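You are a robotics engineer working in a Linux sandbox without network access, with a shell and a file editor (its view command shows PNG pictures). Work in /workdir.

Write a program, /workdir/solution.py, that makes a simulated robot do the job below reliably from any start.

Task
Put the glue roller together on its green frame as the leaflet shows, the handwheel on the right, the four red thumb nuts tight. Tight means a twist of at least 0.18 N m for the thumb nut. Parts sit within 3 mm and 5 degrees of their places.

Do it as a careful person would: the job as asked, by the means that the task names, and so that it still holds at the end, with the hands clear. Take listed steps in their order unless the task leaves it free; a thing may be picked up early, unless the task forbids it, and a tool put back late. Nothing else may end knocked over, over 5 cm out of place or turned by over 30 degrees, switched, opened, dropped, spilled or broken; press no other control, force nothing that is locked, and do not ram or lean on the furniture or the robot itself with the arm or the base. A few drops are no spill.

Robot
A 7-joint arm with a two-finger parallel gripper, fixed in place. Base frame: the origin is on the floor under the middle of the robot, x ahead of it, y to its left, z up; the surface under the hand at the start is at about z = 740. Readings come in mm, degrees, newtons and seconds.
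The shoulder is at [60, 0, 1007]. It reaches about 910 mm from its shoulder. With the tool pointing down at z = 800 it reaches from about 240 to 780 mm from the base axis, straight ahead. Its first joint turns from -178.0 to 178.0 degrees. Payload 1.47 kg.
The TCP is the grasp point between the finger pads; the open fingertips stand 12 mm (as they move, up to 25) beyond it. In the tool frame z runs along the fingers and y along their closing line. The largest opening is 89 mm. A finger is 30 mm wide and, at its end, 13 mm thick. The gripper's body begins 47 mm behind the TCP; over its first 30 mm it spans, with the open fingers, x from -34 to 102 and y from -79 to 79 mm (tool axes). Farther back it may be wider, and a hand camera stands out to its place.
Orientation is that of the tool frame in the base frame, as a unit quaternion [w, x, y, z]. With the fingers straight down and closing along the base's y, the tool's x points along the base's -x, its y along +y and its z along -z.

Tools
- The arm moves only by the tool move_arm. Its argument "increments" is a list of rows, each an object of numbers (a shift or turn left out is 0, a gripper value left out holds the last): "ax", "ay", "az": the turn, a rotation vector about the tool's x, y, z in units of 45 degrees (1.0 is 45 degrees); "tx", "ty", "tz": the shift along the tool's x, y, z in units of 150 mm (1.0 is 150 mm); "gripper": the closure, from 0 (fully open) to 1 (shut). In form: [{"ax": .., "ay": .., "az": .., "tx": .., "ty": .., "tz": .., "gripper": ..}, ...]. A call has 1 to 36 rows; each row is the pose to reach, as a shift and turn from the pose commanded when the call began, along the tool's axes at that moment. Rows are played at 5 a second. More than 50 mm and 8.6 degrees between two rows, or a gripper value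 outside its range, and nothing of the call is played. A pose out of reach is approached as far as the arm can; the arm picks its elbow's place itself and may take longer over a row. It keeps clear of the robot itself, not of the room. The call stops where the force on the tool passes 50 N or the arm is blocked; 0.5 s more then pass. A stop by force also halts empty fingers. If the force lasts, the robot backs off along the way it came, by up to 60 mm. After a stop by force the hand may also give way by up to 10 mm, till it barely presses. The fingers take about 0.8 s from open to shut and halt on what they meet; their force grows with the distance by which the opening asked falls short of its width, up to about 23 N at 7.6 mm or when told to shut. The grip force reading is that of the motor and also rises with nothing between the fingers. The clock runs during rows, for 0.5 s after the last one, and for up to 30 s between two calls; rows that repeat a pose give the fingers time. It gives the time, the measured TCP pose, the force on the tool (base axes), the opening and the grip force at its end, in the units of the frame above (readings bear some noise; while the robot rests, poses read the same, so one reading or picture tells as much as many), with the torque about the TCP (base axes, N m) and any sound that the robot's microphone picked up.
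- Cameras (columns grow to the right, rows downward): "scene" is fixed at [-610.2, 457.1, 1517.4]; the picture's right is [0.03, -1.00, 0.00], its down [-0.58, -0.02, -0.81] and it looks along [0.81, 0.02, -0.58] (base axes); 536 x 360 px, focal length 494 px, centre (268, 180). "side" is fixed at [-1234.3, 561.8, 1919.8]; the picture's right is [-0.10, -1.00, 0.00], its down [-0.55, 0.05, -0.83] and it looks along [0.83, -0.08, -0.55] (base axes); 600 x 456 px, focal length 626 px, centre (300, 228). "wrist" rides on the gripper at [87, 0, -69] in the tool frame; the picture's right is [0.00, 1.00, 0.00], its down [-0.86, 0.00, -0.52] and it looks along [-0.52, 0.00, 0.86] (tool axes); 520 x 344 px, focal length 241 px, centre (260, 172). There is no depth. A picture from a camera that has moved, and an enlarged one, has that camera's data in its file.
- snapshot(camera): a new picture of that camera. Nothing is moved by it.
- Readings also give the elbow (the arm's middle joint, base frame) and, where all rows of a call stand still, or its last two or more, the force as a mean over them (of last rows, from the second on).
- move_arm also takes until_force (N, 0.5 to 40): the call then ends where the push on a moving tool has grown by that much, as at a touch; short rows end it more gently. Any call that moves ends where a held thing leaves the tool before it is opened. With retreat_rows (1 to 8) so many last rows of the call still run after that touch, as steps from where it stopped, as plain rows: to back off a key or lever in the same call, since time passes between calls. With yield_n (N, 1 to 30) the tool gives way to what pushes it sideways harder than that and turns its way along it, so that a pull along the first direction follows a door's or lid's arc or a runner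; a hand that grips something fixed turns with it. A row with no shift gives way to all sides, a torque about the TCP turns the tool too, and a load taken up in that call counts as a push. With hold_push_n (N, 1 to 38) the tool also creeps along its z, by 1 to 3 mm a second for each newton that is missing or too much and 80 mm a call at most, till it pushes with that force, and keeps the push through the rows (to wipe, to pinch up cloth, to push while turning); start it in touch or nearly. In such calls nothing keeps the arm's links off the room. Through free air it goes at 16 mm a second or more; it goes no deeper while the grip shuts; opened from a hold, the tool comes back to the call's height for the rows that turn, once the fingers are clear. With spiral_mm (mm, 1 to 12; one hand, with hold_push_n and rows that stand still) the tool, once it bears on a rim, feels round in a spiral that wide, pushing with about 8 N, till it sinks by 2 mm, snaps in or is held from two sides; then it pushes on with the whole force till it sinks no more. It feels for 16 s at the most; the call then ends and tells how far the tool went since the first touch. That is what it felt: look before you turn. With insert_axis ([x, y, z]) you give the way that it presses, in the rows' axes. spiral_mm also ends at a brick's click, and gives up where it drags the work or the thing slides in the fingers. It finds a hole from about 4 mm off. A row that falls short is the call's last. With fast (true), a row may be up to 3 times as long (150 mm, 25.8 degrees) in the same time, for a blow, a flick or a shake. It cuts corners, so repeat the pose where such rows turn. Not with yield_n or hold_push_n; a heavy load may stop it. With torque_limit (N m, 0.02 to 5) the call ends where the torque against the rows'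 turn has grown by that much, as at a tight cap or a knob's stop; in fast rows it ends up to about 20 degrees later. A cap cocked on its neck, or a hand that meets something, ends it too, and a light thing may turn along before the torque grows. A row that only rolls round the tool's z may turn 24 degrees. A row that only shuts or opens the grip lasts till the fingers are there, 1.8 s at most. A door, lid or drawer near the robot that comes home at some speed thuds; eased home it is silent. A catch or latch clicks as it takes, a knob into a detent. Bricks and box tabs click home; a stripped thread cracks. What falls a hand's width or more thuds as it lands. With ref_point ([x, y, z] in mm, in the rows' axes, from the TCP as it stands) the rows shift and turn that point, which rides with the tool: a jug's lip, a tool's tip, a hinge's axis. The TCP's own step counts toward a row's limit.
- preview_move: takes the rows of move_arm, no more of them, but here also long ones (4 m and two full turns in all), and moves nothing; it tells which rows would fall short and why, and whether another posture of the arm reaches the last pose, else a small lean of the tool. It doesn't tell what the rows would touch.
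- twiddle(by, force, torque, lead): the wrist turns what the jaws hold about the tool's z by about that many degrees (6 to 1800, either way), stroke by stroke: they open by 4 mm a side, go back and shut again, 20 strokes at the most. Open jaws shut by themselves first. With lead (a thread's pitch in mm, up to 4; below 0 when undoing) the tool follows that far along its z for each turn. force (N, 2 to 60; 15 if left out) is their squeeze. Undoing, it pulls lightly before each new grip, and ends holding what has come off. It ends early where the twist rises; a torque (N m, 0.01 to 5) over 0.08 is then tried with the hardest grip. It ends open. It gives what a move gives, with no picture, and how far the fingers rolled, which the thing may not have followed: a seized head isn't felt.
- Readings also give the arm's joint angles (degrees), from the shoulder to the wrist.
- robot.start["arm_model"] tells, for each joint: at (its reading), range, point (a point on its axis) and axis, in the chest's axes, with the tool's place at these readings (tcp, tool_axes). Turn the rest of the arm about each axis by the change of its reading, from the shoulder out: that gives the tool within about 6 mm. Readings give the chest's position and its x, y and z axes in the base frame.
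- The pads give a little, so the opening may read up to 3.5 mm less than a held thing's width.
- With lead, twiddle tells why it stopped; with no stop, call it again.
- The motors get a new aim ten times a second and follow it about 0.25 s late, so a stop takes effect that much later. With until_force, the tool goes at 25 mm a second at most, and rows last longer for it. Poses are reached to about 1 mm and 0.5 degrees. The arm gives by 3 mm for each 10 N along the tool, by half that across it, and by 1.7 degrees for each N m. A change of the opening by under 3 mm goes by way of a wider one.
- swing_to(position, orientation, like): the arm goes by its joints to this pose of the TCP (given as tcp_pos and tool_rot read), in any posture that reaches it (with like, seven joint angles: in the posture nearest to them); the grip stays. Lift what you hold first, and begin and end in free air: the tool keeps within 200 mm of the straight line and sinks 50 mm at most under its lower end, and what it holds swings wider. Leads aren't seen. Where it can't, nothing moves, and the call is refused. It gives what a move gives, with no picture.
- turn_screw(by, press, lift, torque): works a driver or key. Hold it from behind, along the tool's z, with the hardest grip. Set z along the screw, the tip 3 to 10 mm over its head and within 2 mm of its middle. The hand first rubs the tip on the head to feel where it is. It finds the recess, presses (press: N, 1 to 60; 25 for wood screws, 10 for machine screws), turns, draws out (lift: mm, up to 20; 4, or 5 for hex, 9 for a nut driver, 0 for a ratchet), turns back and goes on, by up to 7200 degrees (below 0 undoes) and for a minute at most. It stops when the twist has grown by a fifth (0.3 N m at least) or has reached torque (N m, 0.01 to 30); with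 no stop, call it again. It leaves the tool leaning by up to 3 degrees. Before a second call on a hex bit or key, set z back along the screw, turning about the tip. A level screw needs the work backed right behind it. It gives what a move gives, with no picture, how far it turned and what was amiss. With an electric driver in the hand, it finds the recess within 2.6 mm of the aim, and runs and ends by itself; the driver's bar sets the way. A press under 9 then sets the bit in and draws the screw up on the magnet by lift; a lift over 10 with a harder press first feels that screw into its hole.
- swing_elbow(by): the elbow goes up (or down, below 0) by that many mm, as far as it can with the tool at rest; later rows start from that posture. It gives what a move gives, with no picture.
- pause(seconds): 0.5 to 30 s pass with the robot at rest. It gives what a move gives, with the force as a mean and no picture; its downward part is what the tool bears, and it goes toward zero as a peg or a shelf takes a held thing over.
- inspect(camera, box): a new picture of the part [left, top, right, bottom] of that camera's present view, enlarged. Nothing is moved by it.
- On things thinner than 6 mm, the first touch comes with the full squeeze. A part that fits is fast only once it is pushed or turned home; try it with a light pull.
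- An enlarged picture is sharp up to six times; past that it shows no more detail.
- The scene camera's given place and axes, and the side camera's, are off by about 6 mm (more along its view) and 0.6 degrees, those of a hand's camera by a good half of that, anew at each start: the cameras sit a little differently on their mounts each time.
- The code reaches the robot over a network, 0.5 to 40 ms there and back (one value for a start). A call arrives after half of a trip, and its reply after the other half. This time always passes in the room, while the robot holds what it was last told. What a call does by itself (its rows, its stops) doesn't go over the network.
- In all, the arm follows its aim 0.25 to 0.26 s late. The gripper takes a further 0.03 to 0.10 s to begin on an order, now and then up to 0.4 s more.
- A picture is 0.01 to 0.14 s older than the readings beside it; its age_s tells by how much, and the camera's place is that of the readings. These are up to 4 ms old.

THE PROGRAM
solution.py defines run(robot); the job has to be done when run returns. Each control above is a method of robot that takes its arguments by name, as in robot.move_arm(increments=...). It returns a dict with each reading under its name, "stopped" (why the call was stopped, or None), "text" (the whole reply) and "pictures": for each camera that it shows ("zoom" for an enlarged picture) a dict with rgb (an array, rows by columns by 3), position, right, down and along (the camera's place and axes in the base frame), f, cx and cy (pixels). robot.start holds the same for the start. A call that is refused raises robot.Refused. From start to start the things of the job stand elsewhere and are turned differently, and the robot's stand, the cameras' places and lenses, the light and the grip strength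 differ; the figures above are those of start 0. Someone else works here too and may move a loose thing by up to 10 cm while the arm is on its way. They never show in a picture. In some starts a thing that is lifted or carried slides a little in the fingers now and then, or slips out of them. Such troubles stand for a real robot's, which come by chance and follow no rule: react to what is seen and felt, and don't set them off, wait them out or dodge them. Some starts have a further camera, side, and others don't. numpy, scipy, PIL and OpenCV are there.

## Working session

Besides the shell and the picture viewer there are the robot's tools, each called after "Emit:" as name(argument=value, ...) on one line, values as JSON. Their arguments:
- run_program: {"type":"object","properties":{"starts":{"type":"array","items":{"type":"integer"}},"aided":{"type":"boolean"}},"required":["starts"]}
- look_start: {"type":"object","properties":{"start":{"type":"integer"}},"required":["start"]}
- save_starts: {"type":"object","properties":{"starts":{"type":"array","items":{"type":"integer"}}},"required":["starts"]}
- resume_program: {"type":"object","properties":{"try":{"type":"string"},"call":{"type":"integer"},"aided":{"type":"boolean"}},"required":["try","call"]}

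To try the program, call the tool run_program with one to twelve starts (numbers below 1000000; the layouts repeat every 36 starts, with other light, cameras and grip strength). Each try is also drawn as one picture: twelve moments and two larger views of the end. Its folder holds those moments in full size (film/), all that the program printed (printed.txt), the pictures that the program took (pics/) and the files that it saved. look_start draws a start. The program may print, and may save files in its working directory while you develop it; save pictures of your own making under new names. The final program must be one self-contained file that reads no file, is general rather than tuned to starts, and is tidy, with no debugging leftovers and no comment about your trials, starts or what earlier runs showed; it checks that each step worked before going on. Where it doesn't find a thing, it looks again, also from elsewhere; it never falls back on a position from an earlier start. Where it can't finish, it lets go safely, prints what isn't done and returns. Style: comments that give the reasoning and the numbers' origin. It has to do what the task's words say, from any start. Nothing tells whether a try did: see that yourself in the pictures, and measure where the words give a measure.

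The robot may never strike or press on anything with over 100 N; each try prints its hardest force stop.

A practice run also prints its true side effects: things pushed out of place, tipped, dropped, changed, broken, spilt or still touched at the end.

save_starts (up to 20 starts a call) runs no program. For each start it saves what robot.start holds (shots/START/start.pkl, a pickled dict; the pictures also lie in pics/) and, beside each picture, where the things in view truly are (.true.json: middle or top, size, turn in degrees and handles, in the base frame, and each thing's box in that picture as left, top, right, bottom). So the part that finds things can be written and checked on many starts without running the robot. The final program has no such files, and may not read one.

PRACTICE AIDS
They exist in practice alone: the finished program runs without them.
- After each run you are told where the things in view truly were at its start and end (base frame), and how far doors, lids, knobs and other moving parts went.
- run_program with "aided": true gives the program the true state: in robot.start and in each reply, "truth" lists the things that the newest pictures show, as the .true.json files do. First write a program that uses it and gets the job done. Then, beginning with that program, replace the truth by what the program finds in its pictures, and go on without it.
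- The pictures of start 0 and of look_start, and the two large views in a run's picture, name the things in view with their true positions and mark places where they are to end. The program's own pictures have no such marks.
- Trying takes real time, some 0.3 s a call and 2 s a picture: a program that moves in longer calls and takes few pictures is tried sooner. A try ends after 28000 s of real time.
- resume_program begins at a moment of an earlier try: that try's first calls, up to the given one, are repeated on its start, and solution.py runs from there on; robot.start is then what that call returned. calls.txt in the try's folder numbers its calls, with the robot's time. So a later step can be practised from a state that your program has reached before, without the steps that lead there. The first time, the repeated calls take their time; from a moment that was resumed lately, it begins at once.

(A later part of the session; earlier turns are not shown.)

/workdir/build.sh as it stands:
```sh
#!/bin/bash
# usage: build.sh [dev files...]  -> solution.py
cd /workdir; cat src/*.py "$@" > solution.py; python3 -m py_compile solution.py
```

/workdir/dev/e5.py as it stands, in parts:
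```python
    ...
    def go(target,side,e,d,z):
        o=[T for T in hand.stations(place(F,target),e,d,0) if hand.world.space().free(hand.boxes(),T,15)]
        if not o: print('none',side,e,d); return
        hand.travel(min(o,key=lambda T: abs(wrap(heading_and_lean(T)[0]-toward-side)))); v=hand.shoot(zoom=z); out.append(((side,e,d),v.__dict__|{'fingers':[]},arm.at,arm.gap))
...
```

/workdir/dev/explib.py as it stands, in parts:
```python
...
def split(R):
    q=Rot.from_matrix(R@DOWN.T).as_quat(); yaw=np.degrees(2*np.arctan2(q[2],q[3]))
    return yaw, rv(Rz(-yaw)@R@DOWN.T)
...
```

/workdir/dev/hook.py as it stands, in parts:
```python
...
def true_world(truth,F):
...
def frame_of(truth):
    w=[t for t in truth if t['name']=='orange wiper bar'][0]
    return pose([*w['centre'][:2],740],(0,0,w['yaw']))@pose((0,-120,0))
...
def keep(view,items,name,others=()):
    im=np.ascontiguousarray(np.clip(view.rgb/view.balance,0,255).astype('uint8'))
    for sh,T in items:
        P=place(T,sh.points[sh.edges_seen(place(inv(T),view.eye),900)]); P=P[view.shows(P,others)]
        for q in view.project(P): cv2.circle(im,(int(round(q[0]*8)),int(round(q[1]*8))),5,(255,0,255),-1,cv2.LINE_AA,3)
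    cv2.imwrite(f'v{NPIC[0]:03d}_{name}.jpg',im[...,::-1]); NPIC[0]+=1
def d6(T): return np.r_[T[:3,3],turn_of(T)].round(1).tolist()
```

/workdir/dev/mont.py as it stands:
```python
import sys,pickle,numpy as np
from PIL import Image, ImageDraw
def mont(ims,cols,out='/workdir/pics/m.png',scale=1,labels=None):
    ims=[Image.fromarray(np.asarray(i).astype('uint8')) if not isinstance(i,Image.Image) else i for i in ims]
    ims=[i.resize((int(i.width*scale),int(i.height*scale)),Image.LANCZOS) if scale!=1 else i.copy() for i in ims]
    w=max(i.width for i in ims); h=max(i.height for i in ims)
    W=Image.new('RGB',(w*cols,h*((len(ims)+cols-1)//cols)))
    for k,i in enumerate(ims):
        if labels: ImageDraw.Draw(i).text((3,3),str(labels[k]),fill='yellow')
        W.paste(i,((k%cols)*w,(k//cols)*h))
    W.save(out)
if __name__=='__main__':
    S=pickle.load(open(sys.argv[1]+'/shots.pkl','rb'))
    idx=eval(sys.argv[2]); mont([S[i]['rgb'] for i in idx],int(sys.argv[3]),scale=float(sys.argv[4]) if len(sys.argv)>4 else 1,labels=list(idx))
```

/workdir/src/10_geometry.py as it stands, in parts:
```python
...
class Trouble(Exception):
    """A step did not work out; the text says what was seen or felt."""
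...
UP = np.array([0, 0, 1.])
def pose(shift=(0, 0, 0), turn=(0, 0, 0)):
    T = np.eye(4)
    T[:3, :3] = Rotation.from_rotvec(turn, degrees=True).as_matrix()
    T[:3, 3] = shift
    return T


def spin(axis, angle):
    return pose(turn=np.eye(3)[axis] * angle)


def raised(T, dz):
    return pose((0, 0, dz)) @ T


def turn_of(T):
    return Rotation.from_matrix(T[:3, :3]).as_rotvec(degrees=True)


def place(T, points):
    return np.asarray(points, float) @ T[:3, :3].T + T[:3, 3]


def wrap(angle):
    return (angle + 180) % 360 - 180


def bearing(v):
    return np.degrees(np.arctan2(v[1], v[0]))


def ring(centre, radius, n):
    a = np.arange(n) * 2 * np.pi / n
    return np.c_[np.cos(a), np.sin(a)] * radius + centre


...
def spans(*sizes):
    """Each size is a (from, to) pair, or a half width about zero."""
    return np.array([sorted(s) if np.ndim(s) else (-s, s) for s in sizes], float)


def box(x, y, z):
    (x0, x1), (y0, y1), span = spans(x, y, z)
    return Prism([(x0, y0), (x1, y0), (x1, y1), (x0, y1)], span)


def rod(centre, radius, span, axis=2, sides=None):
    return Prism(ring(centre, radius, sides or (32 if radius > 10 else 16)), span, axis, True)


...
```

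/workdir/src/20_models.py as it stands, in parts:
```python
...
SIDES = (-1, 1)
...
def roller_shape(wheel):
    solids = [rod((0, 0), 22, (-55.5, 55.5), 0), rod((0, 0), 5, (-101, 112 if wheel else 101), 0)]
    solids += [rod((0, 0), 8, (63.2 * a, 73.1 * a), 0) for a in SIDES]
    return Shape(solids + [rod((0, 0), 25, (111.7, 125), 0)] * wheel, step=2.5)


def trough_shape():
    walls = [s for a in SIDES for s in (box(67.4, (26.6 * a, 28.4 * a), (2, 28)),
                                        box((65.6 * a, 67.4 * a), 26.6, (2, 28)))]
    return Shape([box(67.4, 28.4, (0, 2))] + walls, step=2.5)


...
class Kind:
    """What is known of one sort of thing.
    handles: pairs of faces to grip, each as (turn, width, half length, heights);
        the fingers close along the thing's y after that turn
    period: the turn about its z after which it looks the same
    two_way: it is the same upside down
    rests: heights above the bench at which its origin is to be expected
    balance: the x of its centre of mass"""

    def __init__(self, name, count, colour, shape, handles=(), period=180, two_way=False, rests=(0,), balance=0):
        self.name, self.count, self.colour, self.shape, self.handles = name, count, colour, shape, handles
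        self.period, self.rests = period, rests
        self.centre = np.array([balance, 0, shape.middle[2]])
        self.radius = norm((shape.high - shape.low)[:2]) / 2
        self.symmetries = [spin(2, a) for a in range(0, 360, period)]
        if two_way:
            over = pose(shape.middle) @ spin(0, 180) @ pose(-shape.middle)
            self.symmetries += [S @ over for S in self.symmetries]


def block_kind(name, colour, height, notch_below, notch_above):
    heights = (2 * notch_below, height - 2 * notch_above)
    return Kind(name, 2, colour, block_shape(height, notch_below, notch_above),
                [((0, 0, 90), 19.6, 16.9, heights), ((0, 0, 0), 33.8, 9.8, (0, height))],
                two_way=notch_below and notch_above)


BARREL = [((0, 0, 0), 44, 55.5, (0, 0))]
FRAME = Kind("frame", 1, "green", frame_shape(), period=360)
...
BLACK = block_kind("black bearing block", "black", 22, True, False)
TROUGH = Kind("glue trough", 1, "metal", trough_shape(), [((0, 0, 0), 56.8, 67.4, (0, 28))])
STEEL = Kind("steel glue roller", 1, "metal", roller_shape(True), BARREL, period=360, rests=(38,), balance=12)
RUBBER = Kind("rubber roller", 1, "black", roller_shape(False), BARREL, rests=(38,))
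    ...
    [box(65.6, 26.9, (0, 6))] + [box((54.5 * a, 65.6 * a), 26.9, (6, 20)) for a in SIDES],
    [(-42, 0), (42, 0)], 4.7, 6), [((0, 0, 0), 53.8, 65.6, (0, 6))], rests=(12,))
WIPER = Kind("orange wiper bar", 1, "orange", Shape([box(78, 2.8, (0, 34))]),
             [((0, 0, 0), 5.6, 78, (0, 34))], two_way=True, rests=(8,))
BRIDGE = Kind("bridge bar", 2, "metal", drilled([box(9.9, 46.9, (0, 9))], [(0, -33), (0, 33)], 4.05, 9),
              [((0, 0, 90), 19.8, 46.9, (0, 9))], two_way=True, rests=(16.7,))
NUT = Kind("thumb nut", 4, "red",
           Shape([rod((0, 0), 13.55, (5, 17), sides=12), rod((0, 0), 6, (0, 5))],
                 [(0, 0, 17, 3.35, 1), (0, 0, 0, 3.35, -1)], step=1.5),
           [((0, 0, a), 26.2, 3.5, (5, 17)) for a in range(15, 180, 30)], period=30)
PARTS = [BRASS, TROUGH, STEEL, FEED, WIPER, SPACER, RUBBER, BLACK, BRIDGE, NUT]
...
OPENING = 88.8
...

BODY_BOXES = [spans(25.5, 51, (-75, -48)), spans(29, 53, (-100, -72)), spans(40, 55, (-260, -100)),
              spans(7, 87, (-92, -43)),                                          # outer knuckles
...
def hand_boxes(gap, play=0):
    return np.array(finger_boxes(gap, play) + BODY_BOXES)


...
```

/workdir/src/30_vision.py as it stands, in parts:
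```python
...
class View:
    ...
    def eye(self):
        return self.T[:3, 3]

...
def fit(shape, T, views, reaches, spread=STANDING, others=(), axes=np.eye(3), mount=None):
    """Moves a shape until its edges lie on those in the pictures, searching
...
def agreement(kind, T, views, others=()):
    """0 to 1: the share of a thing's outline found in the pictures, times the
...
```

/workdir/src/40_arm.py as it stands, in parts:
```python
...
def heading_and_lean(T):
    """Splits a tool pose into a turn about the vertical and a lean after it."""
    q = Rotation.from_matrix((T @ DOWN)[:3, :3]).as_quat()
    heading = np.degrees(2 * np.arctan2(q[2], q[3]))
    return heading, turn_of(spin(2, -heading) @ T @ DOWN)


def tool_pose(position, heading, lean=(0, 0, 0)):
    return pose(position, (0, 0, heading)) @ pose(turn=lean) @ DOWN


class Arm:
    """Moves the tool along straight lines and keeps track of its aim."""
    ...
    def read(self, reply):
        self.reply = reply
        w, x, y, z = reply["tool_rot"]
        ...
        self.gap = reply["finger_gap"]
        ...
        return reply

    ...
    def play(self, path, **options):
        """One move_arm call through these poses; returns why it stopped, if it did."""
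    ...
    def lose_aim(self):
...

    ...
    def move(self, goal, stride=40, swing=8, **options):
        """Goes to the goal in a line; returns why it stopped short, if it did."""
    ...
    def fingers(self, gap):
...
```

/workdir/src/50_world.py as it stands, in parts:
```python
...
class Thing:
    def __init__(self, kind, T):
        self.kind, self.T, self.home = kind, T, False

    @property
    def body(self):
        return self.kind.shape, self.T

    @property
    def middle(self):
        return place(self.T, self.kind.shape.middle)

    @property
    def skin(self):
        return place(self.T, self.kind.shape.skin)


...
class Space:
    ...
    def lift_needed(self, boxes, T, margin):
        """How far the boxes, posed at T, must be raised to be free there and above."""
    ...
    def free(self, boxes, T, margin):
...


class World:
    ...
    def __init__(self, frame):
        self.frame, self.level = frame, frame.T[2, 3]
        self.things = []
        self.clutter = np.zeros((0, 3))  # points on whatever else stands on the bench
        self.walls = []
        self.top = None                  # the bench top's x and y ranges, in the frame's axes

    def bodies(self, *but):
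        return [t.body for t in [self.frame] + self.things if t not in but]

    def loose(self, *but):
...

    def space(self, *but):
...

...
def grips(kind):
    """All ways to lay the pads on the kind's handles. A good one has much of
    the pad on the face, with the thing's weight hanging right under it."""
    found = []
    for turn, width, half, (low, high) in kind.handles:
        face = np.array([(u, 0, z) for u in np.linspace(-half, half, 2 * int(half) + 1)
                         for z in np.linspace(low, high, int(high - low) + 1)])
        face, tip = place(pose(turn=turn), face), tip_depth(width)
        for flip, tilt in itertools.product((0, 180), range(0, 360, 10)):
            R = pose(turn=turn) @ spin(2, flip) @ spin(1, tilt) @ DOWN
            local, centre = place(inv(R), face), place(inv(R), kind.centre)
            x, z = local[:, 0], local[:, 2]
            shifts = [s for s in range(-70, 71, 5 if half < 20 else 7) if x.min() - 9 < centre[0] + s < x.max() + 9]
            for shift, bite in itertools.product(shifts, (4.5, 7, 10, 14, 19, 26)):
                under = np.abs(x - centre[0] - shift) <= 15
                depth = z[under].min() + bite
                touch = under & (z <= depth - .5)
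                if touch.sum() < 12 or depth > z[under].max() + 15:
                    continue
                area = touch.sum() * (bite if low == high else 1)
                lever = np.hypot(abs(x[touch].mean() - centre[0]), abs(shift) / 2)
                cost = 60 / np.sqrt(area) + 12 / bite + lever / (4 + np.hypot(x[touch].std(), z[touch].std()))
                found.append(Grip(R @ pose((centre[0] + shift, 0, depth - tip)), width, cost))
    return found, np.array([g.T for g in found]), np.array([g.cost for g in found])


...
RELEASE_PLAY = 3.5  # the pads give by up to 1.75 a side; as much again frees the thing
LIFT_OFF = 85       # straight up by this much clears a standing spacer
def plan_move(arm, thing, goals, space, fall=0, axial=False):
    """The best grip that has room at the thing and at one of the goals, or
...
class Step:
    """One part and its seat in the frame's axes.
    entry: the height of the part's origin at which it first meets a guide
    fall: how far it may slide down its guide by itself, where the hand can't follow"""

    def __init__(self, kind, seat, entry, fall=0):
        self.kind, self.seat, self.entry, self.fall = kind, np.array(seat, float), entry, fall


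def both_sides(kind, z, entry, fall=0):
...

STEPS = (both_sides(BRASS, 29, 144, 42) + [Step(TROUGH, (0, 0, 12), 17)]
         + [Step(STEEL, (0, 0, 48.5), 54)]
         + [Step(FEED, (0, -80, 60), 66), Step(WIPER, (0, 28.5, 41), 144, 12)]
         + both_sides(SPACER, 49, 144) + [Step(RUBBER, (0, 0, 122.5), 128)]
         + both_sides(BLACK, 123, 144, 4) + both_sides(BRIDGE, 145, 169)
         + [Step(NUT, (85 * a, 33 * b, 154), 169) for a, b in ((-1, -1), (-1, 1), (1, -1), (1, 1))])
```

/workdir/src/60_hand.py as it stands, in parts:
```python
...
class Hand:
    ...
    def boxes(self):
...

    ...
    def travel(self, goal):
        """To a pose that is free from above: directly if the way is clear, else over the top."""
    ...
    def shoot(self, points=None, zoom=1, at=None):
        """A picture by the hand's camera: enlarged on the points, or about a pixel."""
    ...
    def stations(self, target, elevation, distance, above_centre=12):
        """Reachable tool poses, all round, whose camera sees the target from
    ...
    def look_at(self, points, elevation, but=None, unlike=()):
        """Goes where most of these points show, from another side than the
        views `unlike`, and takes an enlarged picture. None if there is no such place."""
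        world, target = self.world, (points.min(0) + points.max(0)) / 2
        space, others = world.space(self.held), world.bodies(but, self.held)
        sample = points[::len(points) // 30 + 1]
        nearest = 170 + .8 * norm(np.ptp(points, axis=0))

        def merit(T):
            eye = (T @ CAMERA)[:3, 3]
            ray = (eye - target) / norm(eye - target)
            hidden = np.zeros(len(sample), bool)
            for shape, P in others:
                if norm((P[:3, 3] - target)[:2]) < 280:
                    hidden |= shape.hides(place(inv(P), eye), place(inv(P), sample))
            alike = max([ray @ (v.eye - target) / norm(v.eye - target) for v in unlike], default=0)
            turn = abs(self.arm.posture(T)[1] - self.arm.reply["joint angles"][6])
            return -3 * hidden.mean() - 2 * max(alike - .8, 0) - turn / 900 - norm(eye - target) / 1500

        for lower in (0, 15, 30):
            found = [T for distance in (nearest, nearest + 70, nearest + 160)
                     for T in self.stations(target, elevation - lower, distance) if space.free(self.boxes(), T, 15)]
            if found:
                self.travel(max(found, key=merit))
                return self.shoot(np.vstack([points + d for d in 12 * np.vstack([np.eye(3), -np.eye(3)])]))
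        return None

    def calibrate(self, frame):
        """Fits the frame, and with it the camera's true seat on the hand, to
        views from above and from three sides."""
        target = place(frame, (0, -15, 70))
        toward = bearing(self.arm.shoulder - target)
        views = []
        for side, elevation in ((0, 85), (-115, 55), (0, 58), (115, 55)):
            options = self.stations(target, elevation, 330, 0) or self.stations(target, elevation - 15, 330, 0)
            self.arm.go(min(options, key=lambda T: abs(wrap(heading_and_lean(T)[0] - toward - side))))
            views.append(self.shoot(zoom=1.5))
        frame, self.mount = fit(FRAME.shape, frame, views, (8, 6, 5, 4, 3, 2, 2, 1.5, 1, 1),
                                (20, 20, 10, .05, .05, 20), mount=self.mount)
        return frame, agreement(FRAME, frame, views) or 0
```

View /workdir/pics/m.png

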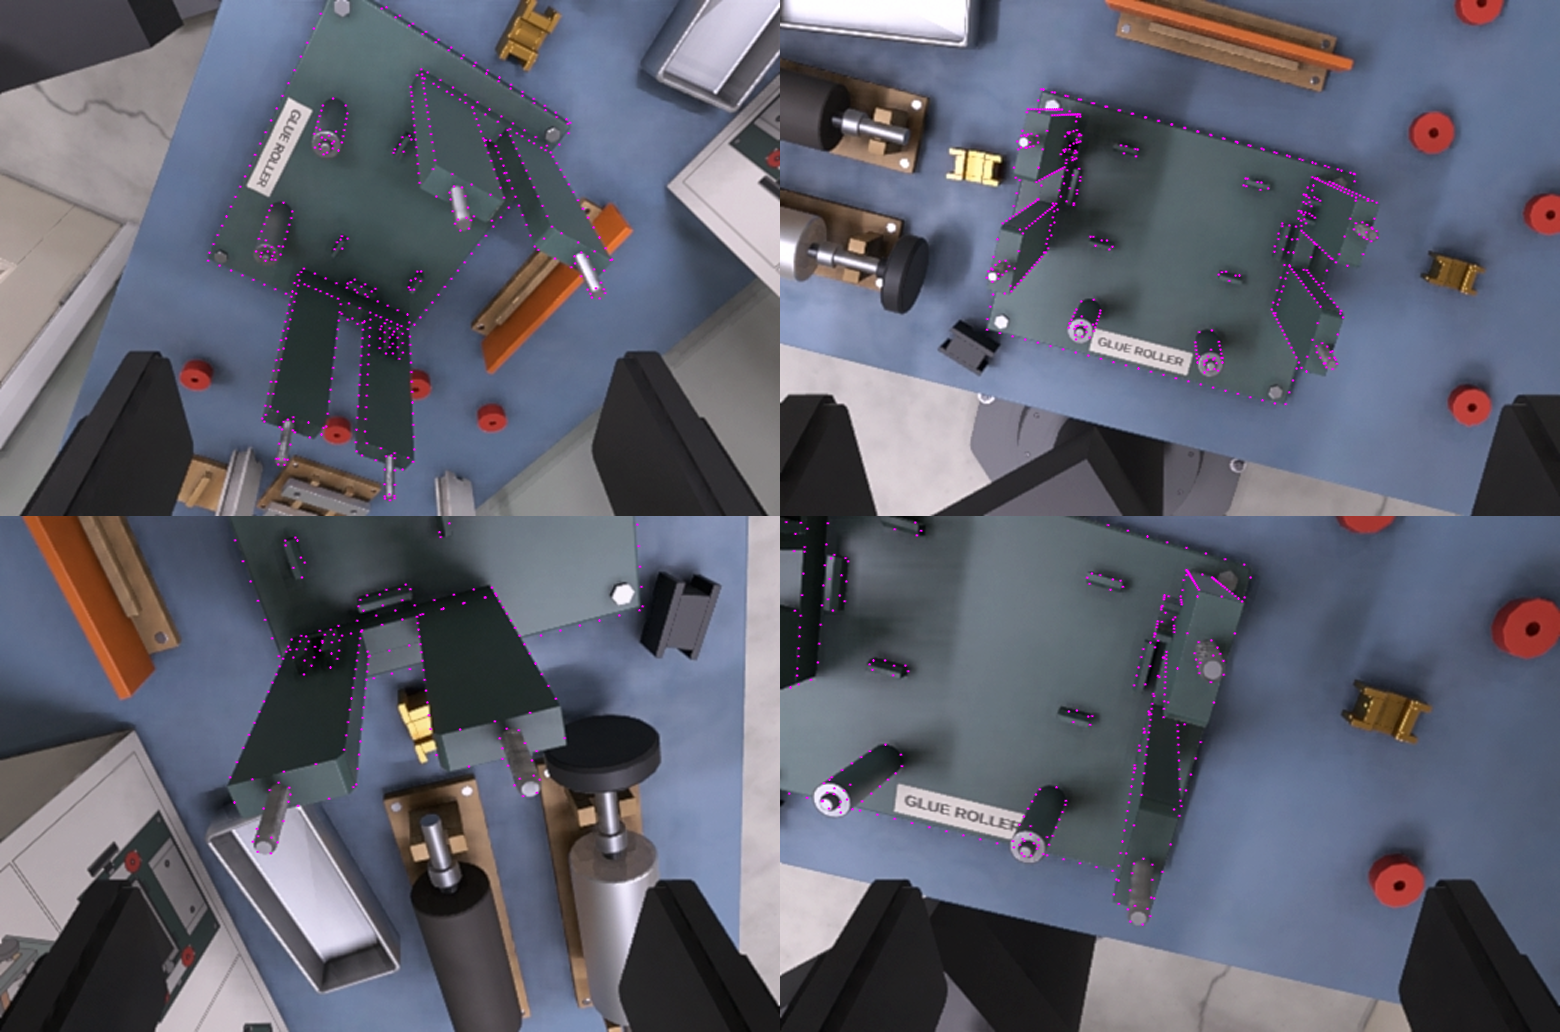

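```bash
cd /workdir; cat > dev/e6.py <<'E'
def run(robot):
    arm=Arm(robot); F=frame_of(robot.start['truth'])
    T=tool_pose(place(F,(0,0,330)),bearing(F[:3,3]-arm.shoulder)+180); arm.go(T)
    def step(d,n=1,rep=3,**o):
        a=arm.at.copy(); rows=[dict(tx=d[0]*k/n/150,ty=d[1]*k/n/150,tz=d[2]*k/n/150) for k in list(range(1,n+1))+[n]*rep]
        arm.read(robot.move_arm(increments=rows,**o)); e=inv(a)@arm.at
        return np.r_[e[:3,3]-d,turn_of(e)]
    for name,d,n,o in [('z.3',(0,0,.3),1,{}),('z1',(0,0,1),1,{}),('z3',(0,0,3),3,{}),('z3u',(0,0,3),3,dict(until_force=5)),('y.3',(0,.3,0),1,{}),('y.6',(0,.6,0),1,{}),('z1y.4',(0,.4,1),1,{})]:
        E=np.array([step(d,n,**o) for k in range(12)]); C=np.cumsum(E,0)
        print(name,'step sd',E.std(0),'cum sd',C.std(0)); print('    y',C[:,1].round(1),' x',C[:,0].round(1))
E
./build.sh dev/hook.py dev/e6.py
```

```text
(no output)
```

Emit:
run_program(starts=[1], aided=true)

```text
start 1: the program ran to its end; ended at 125 s after 85 calls; force stops 0; side effects: none; picture: runs/012_start1/film.png
truly, at the start (base frame, mm): steel glue roller middle [65.0, 472.0, 778.0], turned -45.0 degrees; rubber roller middle [117.0, 541.0, 778.0], turned -45.0 degrees; glue trough middle [212.0, 562.0, 754.0], turned -36.0 degrees; feed table middle [699.0, 75.0, 750.0], turned -127.0 degrees; orange wiper bar middle [396.0, 424.0, 765.0], turned -45.0 degrees; brass bearing block middle [453.0, 210.0, 750.0], turned -136.0 degrees; white spacer block middle [559.0, 106.0, 777.0], turned -92.0 degrees; black bearing block middle [139.0, 331.0, 751.0], turned -154.0 degrees; bridge bar middle [619.0, 173.0, 761.0], turned -45.0 degrees; brass bearing block middle [211.0, 434.0, 750.0], turned 51.0 degrees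; white spacer block middle [652.0, 304.0, 777.0], turned 128.0 degrees; black bearing block middle [586.0, -63.0, 751.0], turned 160.0 degrees; bridge bar middle [654.0, 138.0, 761.0], turned -45.0 degrees; thumb nut middle [421.0, 120.0, 748.0], turned 54.0 degrees; thumb nut middle [526.0, 215.0, 748.0], turned -119.0 degrees; thumb nut middle [546.0, 361.0, 748.0], turned 152.0 degrees
truly, at the end (base frame, mm): steel glue roller middle [65.0, 472.0, 778.0], turned -45.0 degrees; rubber roller middle [117.0, 541.0, 778.0], turned -45.0 degrees; glue trough middle [212.0, 562.0, 754.0], turned -36.0 degrees; feed table middle [699.0, 75.0, 750.0], turned -127.0 degrees; orange wiper bar middle [396.0, 424.0, 765.0], turned -45.0 degrees; brass bearing block middle [453.0, 210.0, 750.0], turned -136.0 degrees; white spacer block middle [559.0, 106.0, 777.0], turned -92.0 degrees; black bearing block middle [139.0, 331.0, 751.0], turned -154.0 degrees; bridge bar middle [619.0, 173.0, 761.0], turned -45.0 degrees; brass bearing block middle [211.0, 434.0, 750.0], turned 51.0 degrees; white spacer block middle [652.0, 304.0, 777.0], turned 128.0 degrees; black bearing block middle [586.0, -63.0, 751.0], turned 160.0 degrees; bridge bar middle [654.0, 138.0, 761.0], turned -45.0 degrees; thumb nut middle [421.0, 120.0, 748.0], turned 54.0 degrees; thumb nut middle [526.0, 215.0, 748.0], turned -119.0 degrees; thumb nut middle [546.0, 361.0, 748.0], turned 152.0 degrees
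z.3 step sd [0.05 0.16 0.41 0.   0.   0.  ] cum sd [0.07 0.21 0.27 0.   0.   0.  ]
    y [ 0.   0.   0.  -0.4 -0.4 -0.4 -0.5 -0.5 -0.5 -0.1 -0.1 -0.1]  x [0.  0.  0.  0.1 0.1 0.1 0.  0.  0.  0.2 0.2 0.2]
z1 step sd [0.13 0.14 0.22 0.   0.   0.  ] cum sd [0.09 0.09 0.11 0.   0.   0.  ]
    y [-0.2 -0.1 -0.  -0.1 -0.2 -0.  -0.1 -0.  -0.2 -0.1 -0.2  0.1]  x [ 0.1 -0.1  0.  -0.2  0.   0.  -0.  -0.1 -0.1 -0.  -0.2 -0.1]
z3 step sd [0.34 0.3  0.6  0.   0.   0.  ] cum sd [0.28 0.34 0.39 0.   0.   0.  ]
    y [-0.3 -0.1 -0.1 -0.2 -0.5 -0.3 -0.7 -0.5 -0.1 -0.2 -1.  -1.2]  x [ 0.2  0.5  0.7 -0.1 -0.2 -0.   0.5  0.3  0.3  0.6  0.3  0.6]
z3u step sd [0.26 0.33 0.32 0.   0.   0.  ] cum sd [0.31 0.15 0.31 0.   0.   0.  ]
    y [1.1 1.  0.9 0.7 0.8 0.7 0.7 0.7 0.5 0.7 0.9 0.9]  x [-0.2  0.  -0.  -0.6 -0.6 -0.3 -0.1 -0.2  0.2  0.1  0.2  0.5]
y.3 step sd [0.41 0.47 0.09 0.   0.   0.  ] cum sd [0.32 0.32 0.08 0.   0.   0.  ]
    y [-0.3 -0.3 -0.6 -0.  -0.4 -0.7 -1.   0.2 -0.  -0.3 -0.7 -0.3]  x [ 0.  -1.  -1.  -0.4 -0.5 -0.5 -0.5 -1.  -0.9 -0.9 -1.  -0.4]
y.6 step sd [0.46 0.59 0.13 0.   0.   0.  ] cum sd [0.33 0.37 0.1  0.   0.   0.  ]
    y [-0.6  0.3 -0.3 -0.2 -0.8  0.1  0.4 -0.3  0.4 -0.2 -0.1  0. ]  x [ 0.  -0.5 -0.5  0.1  0.1 -0.5  0.2  0.1 -0.5 -0.5 -0.1 -0.9]
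z1y.4 step sd [0.42 0.42 0.12 0.   0.   0.  ] cum sd [0.25 0.31 0.19 0.   0.   0.  ]
    y [ 0.5 -0.  -0.4  0.   0.2 -0.3 -0.7 -0.  -0.4 -0.5 -0.1 -0.2]  x [ 0.5  0.5  0.6  0.8  0.4  0.6  0.2  0.9  0.8 -0.   0.5  0.6]
```

```bash
cd /workdir
python - <<'E'
p='src/20_models.py'; s=open(p).read()
s=s.replace('''each as (turn, width, half length, heights);
        the fingers close along the thing's y after that turn''','''each as (pose, width, half length, heights);
        the fingers close along that pose's y''')
s=s.replace("[((0, 0, 90), 19.6, 16.9, heights), ((0, 0, 0), 33.8, 9.8, (0, height))]","[(ALONG_X, 20, 17, heights), (ALONG_Y, 34, 10, (0, height))]")
s=s.replace("BARREL = [((0, 0, 0), 44, 55.5, (0, 0))]","ALONG_X, ALONG_Y = spin(2, 90), np.eye(4)\nBARREL = [(ALONG_Y, 44, 55.5, (0, 0))]")
s=s.replace("[((0, 0, 0), 56.8, 67.4, (0, 28))])","\n              [(ALONG_Y, 58, 68, (0, 28))] + [(pose((0, 28 * a, 0)), 2, 64, (4, 28)) for a in SIDES])")
s=s.replace("trough_shape(), \n","trough_shape(),\n")
s=s.replace("[((0, 0, 0), 53.8, 65.6, (0, 6))]","[(ALONG_Y, 54, 66, (0, 6))]")
s=s.replace("[((0, 0, 0), 5.6, 78, (0, 34))]","[(ALONG_Y, 6, 78, (0, 34))]")
s=s.replace("[((0, 0, 90), 19.8, 46.9, (0, 9))]","[(ALONG_X, 20, 47, (0, 9))]")
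s=s.replace("[((0, 0, a), 26.2, 3.5, (5, 17))","[(spin(2, a), 26.2, 3.5, (5, 17))")
s=s.replace("rod((0, 0), 25, (111.7, 125), 0)","rod((0, 0), 25.6, (111.7, 125), 0)")
s=s.replace("spans(25.5, 51, (-75, -48))","spans(25.5, 51, (-75, -46.5))")
s=s.replace("box(67.4, (26.6 * a, 28.4 * a), (2, 28))","box(67.7, (26.9 * a, 28.7 * a), (2, 28))").replace("box((65.6 * a, 67.4 * a), 26.6, (2, 28))","box((65.9 * a, 67.7 * a), 26.9, (2, 28))").replace("box(67.4, 28.4, (0, 2))","box(67.7, 28.7, (0, 2))")
open(p,'w').write(s)
p='src/50_world.py'; s=open(p).read()
s=s.replace("for turn, width, half, (low, high) in kind.handles:","for handle, width, half, (low, high) in kind.handles:")
s=s.replace("place(pose(turn=turn), face)","place(handle, face)").replace("R = pose(turn=turn) @","R = handle @")
s=s.replace("(4.5, 7, 10, 14, 19, 26)","(3.5, 4.8, 7, 10, 14, 19, 26)")
s=s.replace("lever = np.hypot(abs(x[touch].mean() - centre[0]), abs(shift) / 2)","lever = norm([x[touch].mean() - centre[0], shift / 2, centre[1]])")
s=s.replace('''    fall: how far it may slide down its guide by itself, where the hand can't follow"""

    def __init__(self, kind, seat, entry, fall=0):
        self.kind, self.seat, self.entry, self.fall = kind, np.array(seat, float), entry, fall
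''','''    fall: how far it may slide down its guide by itself, where the hand can't follow"""

    def __init__(self, kind, seat, entry, fall=0):
        self.kind, self.seat, self.fall = kind, np.array(seat, float), fall
        self.rise = entry - seat[2]
''')
s=s.replace("Step(WIPER, (0, 28.5, 41), 144, 12)","Step(WIPER, (0, 28.5, 41), 67, 12)").replace("29, 144, 42)","29, 144, 44)")
open(p,'w').write(s)
p='src/60_hand.py'; s=open(p).read()
s=s.replace('''        views from above and from three sides."""
        target = place(frame, (0, -15, 70))
        toward = bearing(self.arm.shoulder - target)
        views = []
        for side, elevation in ((0, 85), (-115, 55), (0, 58), (115, 55)):
            options = self.stations(target, elevation, 330, 0) or self.stations(target, elevation - 15, 330, 0)
            self.arm.go(min(options, key=lambda T: abs(wrap(heading_and_lean(T)[0] - toward - side))))
            views.append(self.shoot(zoom=1.5))
        frame, self.mount = fit(FRAME.shape, frame, views, (8, 6, 5, 4, 3, 2, 2, 1.5, 1, 1),
                                (20, 20, 10, .05, .05, 20), mount=self.mount)
        return frame, agreement(FRAME, frame, views) or 0
''','''        views from several sides. Views from near and far tell a shift of the
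        camera from a turn. Returns how well the frame agrees with them."""
        frame, views = self.world.frame, []
        toward = bearing(self.arm.shoulder - frame.middle)
        whole, left, right = (0, -15, 70), (-85, 0, 144), (85, 0, 144)
        for shots in ([(whole, 0, 85, 330), (whole, -115, 55, 330), (whole, 0, 58, 330), (whole, 115, 55, 330)],
                      [(right, 115, 60, 190), (left, 115, 60, 190), (left, -70, 60, 190), (right, -70, 60, 190)]):
            for target, side, elevation, distance in shots:
                options = [T for T in self.stations(place(frame.T, target), elevation, distance, 0)
                           if self.world.space().free(self.boxes(), T, 15)]
                if options:
                    self.travel(min(options, key=lambda T: abs(wrap(heading_and_lean(T)[0] - toward - side))))
                    views.append(self.shoot(zoom=1.5))
            frame.T, self.mount = fit(FRAME.shape, frame.T, views, (8, 6, 5, 4, 3, 2, 2, 1.5, 1, 1),
                                      (20, 20, 10, .05, .05, 20), mount=self.mount)
        return agreement(FRAME, frame.T, views) or 0
''')
s=s.replace('''            found = [T for distance in (nearest, nearest + 70, nearest + 160)
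                     for T in self.stations(target, elevation - lower, distance) if space.free(self.boxes(), T, 15)]
            if found:
                self.travel(max(found, key=merit))
''','''            found = [T for distance in (nearest, nearest + 70, nearest + 160)
                     for T in self.stations(target, elevation - lower, distance)
                     if space.free(hand_boxes(0, OPENING / 2), T, 15)]
            if found:
                self.travel(max(found, key=merit))
                if self.arm.closure:
                    self.arm.fingers(OPENING)
''')
open(p,'w').write(s)
p='src/50_world.py'; s=open(p).read()
s=s.replace('''        self.frame, self.level = frame, frame.T[2, 3]
''','''        self.frame = frame
''').replace('''    def bodies(''','''    @property
    def level(self):
        return self.frame.T[2, 3]

    def bodies(''')
open(p,'w').write(s)
E
cat > src/70_skills.py <<'E'
# ---------------------------------------------------------------- taking and fitting parts

GIVE = .15  # mm that the arm gives sideways for each newton


class Fitter(Hand):
    """Takes parts, and sets them on their seats or down on the bench."""

    def shift(self, by, **options):
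        """A move from the present aim; in touch with something, that is what counts."""
        return self.arm.move(pose(by) @ self.arm.aim, **options)

    def take(self, thing, plan):
        arm, kind, grip = self.arm, thing.kind, plan.grip
        arm.fingers(grip.width + 2 * plan.play)
        self.travel(raised(thing.T @ grip.T, LIFT_OFF))
        # A last look, since someone may have moved it meanwhile.
        view, others = self.shoot(thing.skin), self.world.bodies(thing)
        seen = fit(kind.shape, thing.T, [view], (3, 2, 1.5), (3, 3, .1, .1, .1, 3), others)
        match = agreement(kind, seen, [view], others)
        note('last look', d6(inv(thing.T) @ seen), match); keep(view, [thing.body], 'last', others)
        if match is not None and (match < .3 or norm((seen - thing.T)[:3, 3]) > 2.5):
            raise Trouble(f"the {kind.name} is no longer where it was seen")
        T = thing.T @ grip.T
        arm.go(raised(T, 40), stride=15)
        if arm.move(T, stride=2.5, until_force=3) and norm((arm.at - T)[:3, 3]) > 1.5:
            raise Trouble(f"the fingers met something above the {kind.name}")
        arm.fingers(0)
        if abs(arm.gap - grip.width) > 2.5:
            gap = arm.gap
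            arm.fingers(grip.width + 2 * plan.play)
            raise Trouble(f"the fingers closed to {gap:.0f} mm on the {kind.name}, not {grip.width:.0f}")
        self.held, self.width = thing, grip.width
        self.hold = self.centred(inv(arm.at) @ thing.T, inv(grip.T))
        self.carry(lambda: self.shift(30 * UP, stride=3, until_force=15))
        self.carry(lambda: arm.go(raised(T, LIFT_OFF), stride=10))

    @staticmethod
    def centred(hold, like):
        """The pads square a thing up between them: of its pose in the tool only
        x, z and the turn about y stay free; the rest is as in `like`."""
        turn = turn_of(hold @ inv(like))[1]
        T = spin(1, turn) @ like
        T[[0, 2], 3] = hold[[0, 2], 3]
        return T

    def carry(self, move):
        """Runs a move with a thing in the fingers and checks that it still is."""
        stopped = move()
        if abs(self.arm.gap - self.width) > 2.5:
            raise Trouble(f"the {self.held.kind.name} slipped out of the fingers")
        if stopped:
            raise Trouble(f"the {self.held.kind.name} caught on something: {stopped}")

    def check_hold(self):
        """Looks where the held thing now sits in the fingers."""
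        arm, kind = self.arm, self.held.kind
        before = arm.at @ self.hold
        view = self.shoot(place(before, kind.shape.skin))
        seen = fit(kind.shape, before, [view], (4, 3, 2, 1.5, 1, 1, .7), (5, .5, 3, .3, 8, .3), axes=arm.at[:3, :3])
        note('in hand', d6(inv(arm.at) @ seen @ inv(self.hold)), agreement(kind, seen, [view])); keep(view, [(kind.shape, seen)], 'hold')
        self.hold = self.centred(inv(arm.at) @ seen, self.hold)

    def press_down(self, to, force=4):
        """Lowers the held thing's origin to that height; returns how far above it it stopped."""
        def height():
            return (self.arm.at @ self.hold)[2, 3] - to

        if height() > 12:
            if self.shift(-(height() - 6) * UP, stride=3, until_force=force):
                return height()
        self.shift(-height() * UP, stride=1, until_force=force)
        return height()

    def feel_about(self, radius):
        """Circles with a light push, so that the thing drops into a guide
        whose rim it stands on, and gives way to what then pushes it aside."""
        start = raised(self.arm.aim, -1)  # 1 mm is a push of 3 N
        circle = [pose((x, y, 0)) @ start for x, y in ring((0, 0), radius, 12)]
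        self.arm.play([start] + circle + circle[:1] + [start] * 3)
        self.ease()

    def ease(self):
        push = self.arm.force * [1, 1, 0]
        if norm(push) > 1.5:
            self.shift(np.clip(GIVE * push, -1.5, 1.5))

    def insert(self, step, goal):
        arm, kind = self.arm, step.kind
        # The wiper is only 2 mm shorter than the posts are apart. Turned
        # askew it passes between them with 3 mm to spare at each end.
        askew = spin(2, 14 * (kind is WIPER))
        clear = 133 if kind is WIPER else step.rise + 10
        self.carry(lambda: self.travel(raised(goal, max(clear, 175 - step.seat[2])) @ askew @ inv(self.hold)))
        self.check_hold()
        T = goal @ inv(self.hold)
        fall = self.world.space(self.held).lift_needed(hand_boxes(self.width, RELEASE_PLAY), T, 1)
        note('fall', fall)
        if kind is WIPER:
            self.carry(lambda: arm.go(raised(goal, clear) @ askew @ inv(self.hold), stride=5))
            if self.press_down(goal[2, 3] + step.rise + 7, 2.5) > 1.5:
                raise Trouble("the wiper bar does not pass between the posts")
            arm.move(raised(T, step.rise + 7), swing=2)
            note('untwisted', self.world.frame.T[:3, :3].T @ arm.force)
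            self.ease()
        else:
            self.carry(lambda: arm.go(raised(T, clear), stride=8))
            self.carry(lambda: arm.go(raised(T, step.rise + 3), stride=3))
        depth = fall or -1.5
        for radius in (.8, 1.2, .8, 1.8, 2.4, 0):
            above = self.press_down(goal[2, 3] + depth, 4) + depth
            note('down', d6(inv(goal) @ arm.at @ self.hold), self.world.frame.T[:3, :3].T @ arm.force)
            if above < (step.rise - .7 if kind is NUT else fall + 1.5):
                return
            self.feel_about(radius)
        raise Trouble(f"the {kind.name} sticks {above:.0f} mm above its seat")

    def let_go(self, T):
        """Opens the fingers, with the thing believed at T, and draws them up and away."""
        thing, arm = self.held, self.arm
        arm.fingers(self.width + 2 * RELEASE_PLAY)
        thing.T, self.held = T, None
        if self.shift(30 * UP, stride=3, until_force=6):
            raise Trouble(f"the fingers caught on the {thing.kind.name}")
E
cat >> dev/hook.py <<'E'
def note(*a): print('  ',*[round(float(x),2) if isinstance(x,(float,np.floating)) else x for x in a])
E
cat > dev/e7.py <<'E'
def run(robot):
    hand=Fitter(robot); arm=hand.arm; truth=robot.start['truth']
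    F0=frame_of(truth); W=hand.world=true_world(truth,F0); print('frame',hand.calibrate(),d6(hand.mount),d6(inv(F0)@W.frame.T)); F=W.frame.T
    for st in STEPS:
        kind=st.kind; c=[t for t in W.loose() if t.kind is kind]
        if not c: break
        th=c[0]; T0=th.T; G=F@pose(st.seat)
        views=[hand.look_at(th.skin,85,th)]; views.append(hand.look_at(th.skin,58,th,views))
        th.T=fit(kind.shape,th.T,views,(6,4,3,2,1.5,1,1),(20,20,.05,.05,.05,20),W.bodies(th))
        print('==',kind.name,'seen',d6(inv(T0)@th.T),round(agreement(kind,th.T,views,W.bodies(th)) or 0,2))
        p=plan_move(arm,th,[G@S for S in kind.symmetries],W.space(th),st.fall,kind is NUT)
        if p is None: print('no plan'); continue
        hand.take(th,p); hand.insert(st,p.goal)
        if kind is NUT:
            for k in range(6):
                r=arm.read(robot.twiddle(by=1800,lead=1,torque=.3)); arm.lose_aim(); print('  twiddle',r['stopped'],d6(inv(p.goal)@arm.at@hand.hold),arm.gap,[l for l in r['text'].split('\n') if l.split(':')[0] not in ('tcp_pos','tool_rot','elbow','chest position','chest axes','joint angles','finger_gap','truth')][:9])
                if r['stopped']: break
        hand.let_go(p.goal); th.home=True
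        views=[hand.look_at(th.skin,60,th)]; views.append(hand.look_at(th.skin,50,th,views))
        P=fit(kind.shape,th.T,views,(5,4,3,2,1.5,1,1),(3,3,5,3,3,3),W.bodies(th))
        print(' seated',d6(inv(p.goal)@P),round(agreement(kind,P,views,W.bodies(th)) or 0,2)); keep(views[0],[(kind.shape,P)],'seat',W.bodies(th))
E
./build.sh dev/hook.py dev/e7.py
```

```text
(no output)
```

Emit:
run_program(starts=[1], aided=true)

```text
start 1: the program crashed; ended at 0 s after 0 calls; force stops 0; side effects: none; picture: runs/013_start1/film.png
truly, at the start (base frame, mm): steel glue roller middle [65.0, 472.0, 778.0], turned -45.0 degrees; rubber roller middle [117.0, 541.0, 778.0], turned -45.0 degrees; glue trough middle [212.0, 562.0, 754.0], turned -36.0 degrees; feed table middle [699.0, 75.0, 750.0], turned -127.0 degrees; orange wiper bar middle [396.0, 424.0, 765.0], turned -45.0 degrees; brass bearing block middle [453.0, 210.0, 750.0], turned -136.0 degrees; white spacer block middle [559.0, 106.0, 777.0], turned -92.0 degrees; black bearing block middle [139.0, 331.0, 751.0], turned -154.0 degrees; bridge bar middle [619.0, 173.0, 761.0], turned -45.0 degrees; brass bearing block middle [211.0, 434.0, 750.0], turned 51.0 degrees; white spacer block middle [652.0, 304.0, 777.0], turned 128.0 degrees; black bearing block middle [586.0, -63.0, 751.0], turned 160.0 degrees; bridge bar middle [654.0, 138.0, 761.0], turned -45.0 degrees; thumb nut middle [421.0, 120.0, 748.0], turned 54.0 degrees; thumb nut middle [526.0, 215.0, 748.0], turned -119.0 degrees; thumb nut middle [546.0, 361.0, 748.0], turned 152.0 degrees
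truly, at the end (base frame, mm): steel glue roller middle [65.0, 472.0, 778.0], turned -45.0 degrees; rubber roller middle [117.0, 541.0, 778.0], turned -45.0 degrees; glue trough middle [212.0, 562.0, 754.0], turned -36.0 degrees; feed table middle [699.0, 75.0, 750.0], turned -127.0 degrees; orange wiper bar middle [396.0, 424.0, 765.0], turned -45.0 degrees; brass bearing block middle [453.0, 210.0, 750.0], turned -136.0 degrees; white spacer block middle [559.0, 106.0, 777.0], turned -92.0 degrees; black bearing block middle [139.0, 331.0, 751.0], turned -154.0 degrees; bridge bar middle [619.0, 173.0, 761.0], turned -45.0 degrees; brass bearing block middle [211.0, 434.0, 750.0], turned 51.0 degrees; white spacer block middle [652.0, 304.0, 777.0], turned 128.0 degrees; black bearing block middle [586.0, -63.0, 751.0], turned 160.0 degrees; bridge bar middle [654.0, 138.0, 761.0], turned -45.0 degrees; thumb nut middle [421.0, 120.0, 748.0], turned 54.0 degrees; thumb nut middle [526.0, 215.0, 748.0], turned -119.0 degrees; thumb nut middle [546.0, 361.0, 748.0], turned 152.0 degrees
Traceback (most recent call last):
  File "solution.py", line 1197, in run
    F0=frame_of(truth); W=hand.world=true_world(truth,F0); print('frame',hand.calibrate(),d6(hand.mount),d6(inv(F0)@W.frame.T)); F=W.frame.T
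                                                                         ~~~~~~~~~~~~~~^^
TypeError: Hand.calibrate() missing 1 required positional argument: 'frame'
```

```bash
cd /workdir; sed -i 's/def calibrate(self, frame):/def calibrate(self):/' src/60_hand.py; ./build.sh dev/hook.py dev/e7.py; python -m pyflakes solution.py 2>&1 | head -3
```

```text
python3.13: No module named pyflakes
```

Emit:
run_program(starts=[1], aided=true)

```text
start 1: the program crashed; ended at 418 s after 195 calls; force stops 0; side effects: gr table is still touched; picture: runs/014_start1/film.png
truly, at the start (base frame, mm): steel glue roller middle [65.0, 472.0, 778.0], turned -45.0 degrees; rubber roller middle [117.0, 541.0, 778.0], turned -45.0 degrees; glue trough middle [212.0, 562.0, 754.0], turned -36.0 degrees; feed table middle [699.0, 75.0, 750.0], turned -127.0 degrees; orange wiper bar middle [396.0, 424.0, 765.0], turned -45.0 degrees; brass bearing block middle [453.0, 210.0, 750.0], turned -136.0 degrees; white spacer block middle [559.0, 106.0, 777.0], turned -92.0 degrees; black bearing block middle [139.0, 331.0, 751.0], turned -154.0 degrees; bridge bar middle [619.0, 173.0, 761.0], turned -45.0 degrees; brass bearing block middle [211.0, 434.0, 750.0], turned 51.0 degrees; white spacer block middle [652.0, 304.0, 777.0], turned 128.0 degrees; black bearing block middle [586.0, -63.0, 751.0], turned 160.0 degrees; bridge bar middle [654.0, 138.0, 761.0], turned -45.0 degrees; thumb nut middle [421.0, 120.0, 748.0], turned 54.0 degrees; thumb nut middle [526.0, 215.0, 748.0], turned -119.0 degrees; thumb nut middle [546.0, 361.0, 748.0], turned 152.0 degrees
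truly, at the end (base frame, mm): steel glue roller middle [320.0, 331.0, 789.0], turned -45.0 degrees; rubber roller middle [117.0, 541.0, 778.0], turned -45.0 degrees; glue trough middle [312.0, 339.0, 766.0], turned -45.0 degrees; feed table middle [255.0, 283.0, 816.0], turned -45.0 degrees; orange wiper bar middle [396.0, 424.0, 765.0], turned -45.0 degrees; brass bearing block middle [251.0, 400.0, 780.0], turned -45.0 degrees; white spacer block middle [559.0, 106.0, 777.0], turned -92.0 degrees; black bearing block middle [139.0, 331.0, 751.0], turned -154.0 degrees; bridge bar middle [619.0, 173.0, 761.0], turned -45.0 degrees; brass bearing block middle [371.0, 279.0, 780.0], turned 136.0 degrees; white spacer block middle [652.0, 304.0, 777.0], turned 128.0 degrees; black bearing block middle [586.0, -63.0, 751.0], turned 160.0 degrees; bridge bar middle [654.0, 138.0, 761.0], turned -45.0 degrees; thumb nut middle [421.0, 120.0, 748.0], turned 54.0 degrees; thumb nut middle [526.0, 215.0, 748.0], turned -119.0 degrees; thumb nut middle [546.0, 361.0, 748.0], turned 152.0 degrees
, 0.9, -2.0, -0.5, 0.1, -0.1] [0.4, 0.6, 0.3, 0.0, -0.0, 0.0]
== brass bearing block seen [-0.2, 0.6, -0.0, -0.0, -0.0, 0.3] 0.73
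   last look [-0.3, 0.1, -0.0, 0.0, 0.0, -0.2] 0.68
   in hand [-0.2, 0.2, 0.3, -0.0, 0.0, 0.0] 0.87
   fall 35.42
   down [-0.1, -0.3, 35.3, -0.1, -0.0, 0.2] [-0.45  0.25 -0.97]
 seated [-0.2, -0.1, -0.4, 0.2, -0.4, 0.0] 0.88
== brass bearing block seen [0.1, -0.1, -0.0, -0.0, 0.0, -0.2] 0.36
   last look [-0.0, -0.2, -0.0, -0.0, -0.0, 0.0] 0.58
   in hand [-0.1, 0.6, 0.2, -0.0, -0.1, -0.0] 0.86
   fall 36.6
   down [-0.4, 0.1, 115.6, 0.1, 0.1, 0.0] [ 0.28 -0.   -0.  ]
   down [0.9, 0.0, 36.8, 0.1, 0.1, 0.0] [ 0.26 -0.11 -0.92]
 seated [-0.1, -0.2, -0.2, -0.1, 0.4, 0.6] 0.91
== glue trough seen [0.5, 0.3, -0.0, -0.0, -0.0, -0.3] 0.63
   last look [-0.3, 0.0, -0.0, 0.0, 0.0, 0.2] 0.37
   in hand [-1.5, 0.0, 0.5, -0.0, 0.2, -0.1] 0.46
   fall 0.0
   down [0.0, 0.0, 6.2, -0.0, -0.2, 0.1] [-0.78  0.21 -1.2 ]
   down [-0.7, -0.2, 4.6, 0.1, -0.2, -0.1] [-1.56 -0.57 -1.8 ]
   down [-0.7, 0.4, -0.6, 0.1, -0.2, -0.1] [-0.99  0.28  0.1 ]
 seated [0.2, 1.3, -0.8, 1.7, 0.0, -0.1] 0.71
== steel glue roller seen [-0.1, -0.0, -0.0, 0.0, -0.0, 0.0] 0.83
   last look [0.7, 0.0, -0.0, -0.0, -0.0, 0.0] 0.8
   in hand [0.4, -0.0, 0.1, -0.0, 0.1, 0.0] 0.86
   fall 0.0
   down [-0.1, -0.8, 0.8, 0.0, -0.2, 0.1] [ 0.21 -0.21 -5.  ]
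 seated [-0.1, 0.0, 0.3, 0.9, 0.2, -0.1] 0.79
== feed table seen [-0.2, 0.3, -0.0, 0.0, 0.0, -0.1] 0.82
   last look [-0.3, -0.0, -0.0, 0.0, 0.0, 0.0] 0.88
   in hand [-0.3, 0.6, -0.2, 0.0, -0.0, -0.1] 0.91
   fall 0.0
   down [0.0, 0.2, 6.0, 0.0, 0.0, -0.1] [0.14 0.71 0.3 ]
   down [-0.7, -0.3, 6.1, 0.0, 0.0, -0.1] [-0.78  1.34  0.2 ]
   down [-0.1, 0.1, 5.9, 0.0, 0.0, -0.1] [0.21 0.78 0.3 ]
   down [-0.1, -0.7, 5.9, 0.0, 0.0, -0.2] [-0.21  0.07 -0.  ]
   down [-0.2, 0.0, 5.8, -0.0, 0.1, -0.1] [-0.   -0.85  0.1 ]
   down [-0.1, -0.1, 5.8, 0.0, 0.0, 0.1] [-0.64  0.5   0.5 ]
Traceback (most recent call last):
  File "solution.py", line 1207, in run
    hand.take(th,p); hand.insert(st,p.goal)
                     ~~~~~~~~~~~^^^^^^^^^^^
  File "solution.py", line 1160, in insert
    raise Trouble(f"the {kind.name} sticks {above:.0f} mm above its seat")
<run_path>.Trouble: the feed table sticks 6 mm above its seat
```

```bash
cd /workdir/runs/014_start1; ls v*; cat > /workdir/dev/mv.py <<'E'
import glob,sys; sys.path.insert(0,'/workdir/dev')
from mont import *
f=sorted(glob.glob(sys.argv[1]+'/v*.jpg')); f=eval('f'+sys.argv[2]); f=f if isinstance(f,list) else [f]
mont([Image.open(x) for x in f],int(sys.argv[3]),scale=float(sys.argv[4]),labels=[x.split('/')[-1] for x in f])
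E
python - <<'E'
import glob,sys; sys.path.insert(0,'/workdir/dev')
from mont import *
f=sorted(glob.glob('pics/*.png'))[-4:]; print(f)
mont([Image.open(x) for x in f[:2]+sorted(glob.glob('v*.jpg'))[-2:]],2,scale=1.4)
E
tail -8 calls.txt
```

```text
v000_last.jpg
v001_hold.jpg
v002_seat.jpg
v003_last.jpg
v004_hold.jpg
v005_seat.jpg
v006_last.jpg
v007_hold.jpg
v008_seat.jpg
v009_last.jpg
v010_hold.jpg
v011_seat.jpg
v012_last.jpg
v013_hold.jpg
['pics/197_zoom.png', 'pics/199_zoom.png', 'pics/204_zoom.png', 'pics/216_zoom.png']
188 398.9 s move_arm
189 402.8 s move_arm
190 403.9 s move_arm
191 407.8 s move_arm
192 408.8 s move_arm
193 412.7 s move_arm
194 413.8 s move_arm
195 417.7 s move_arm
```

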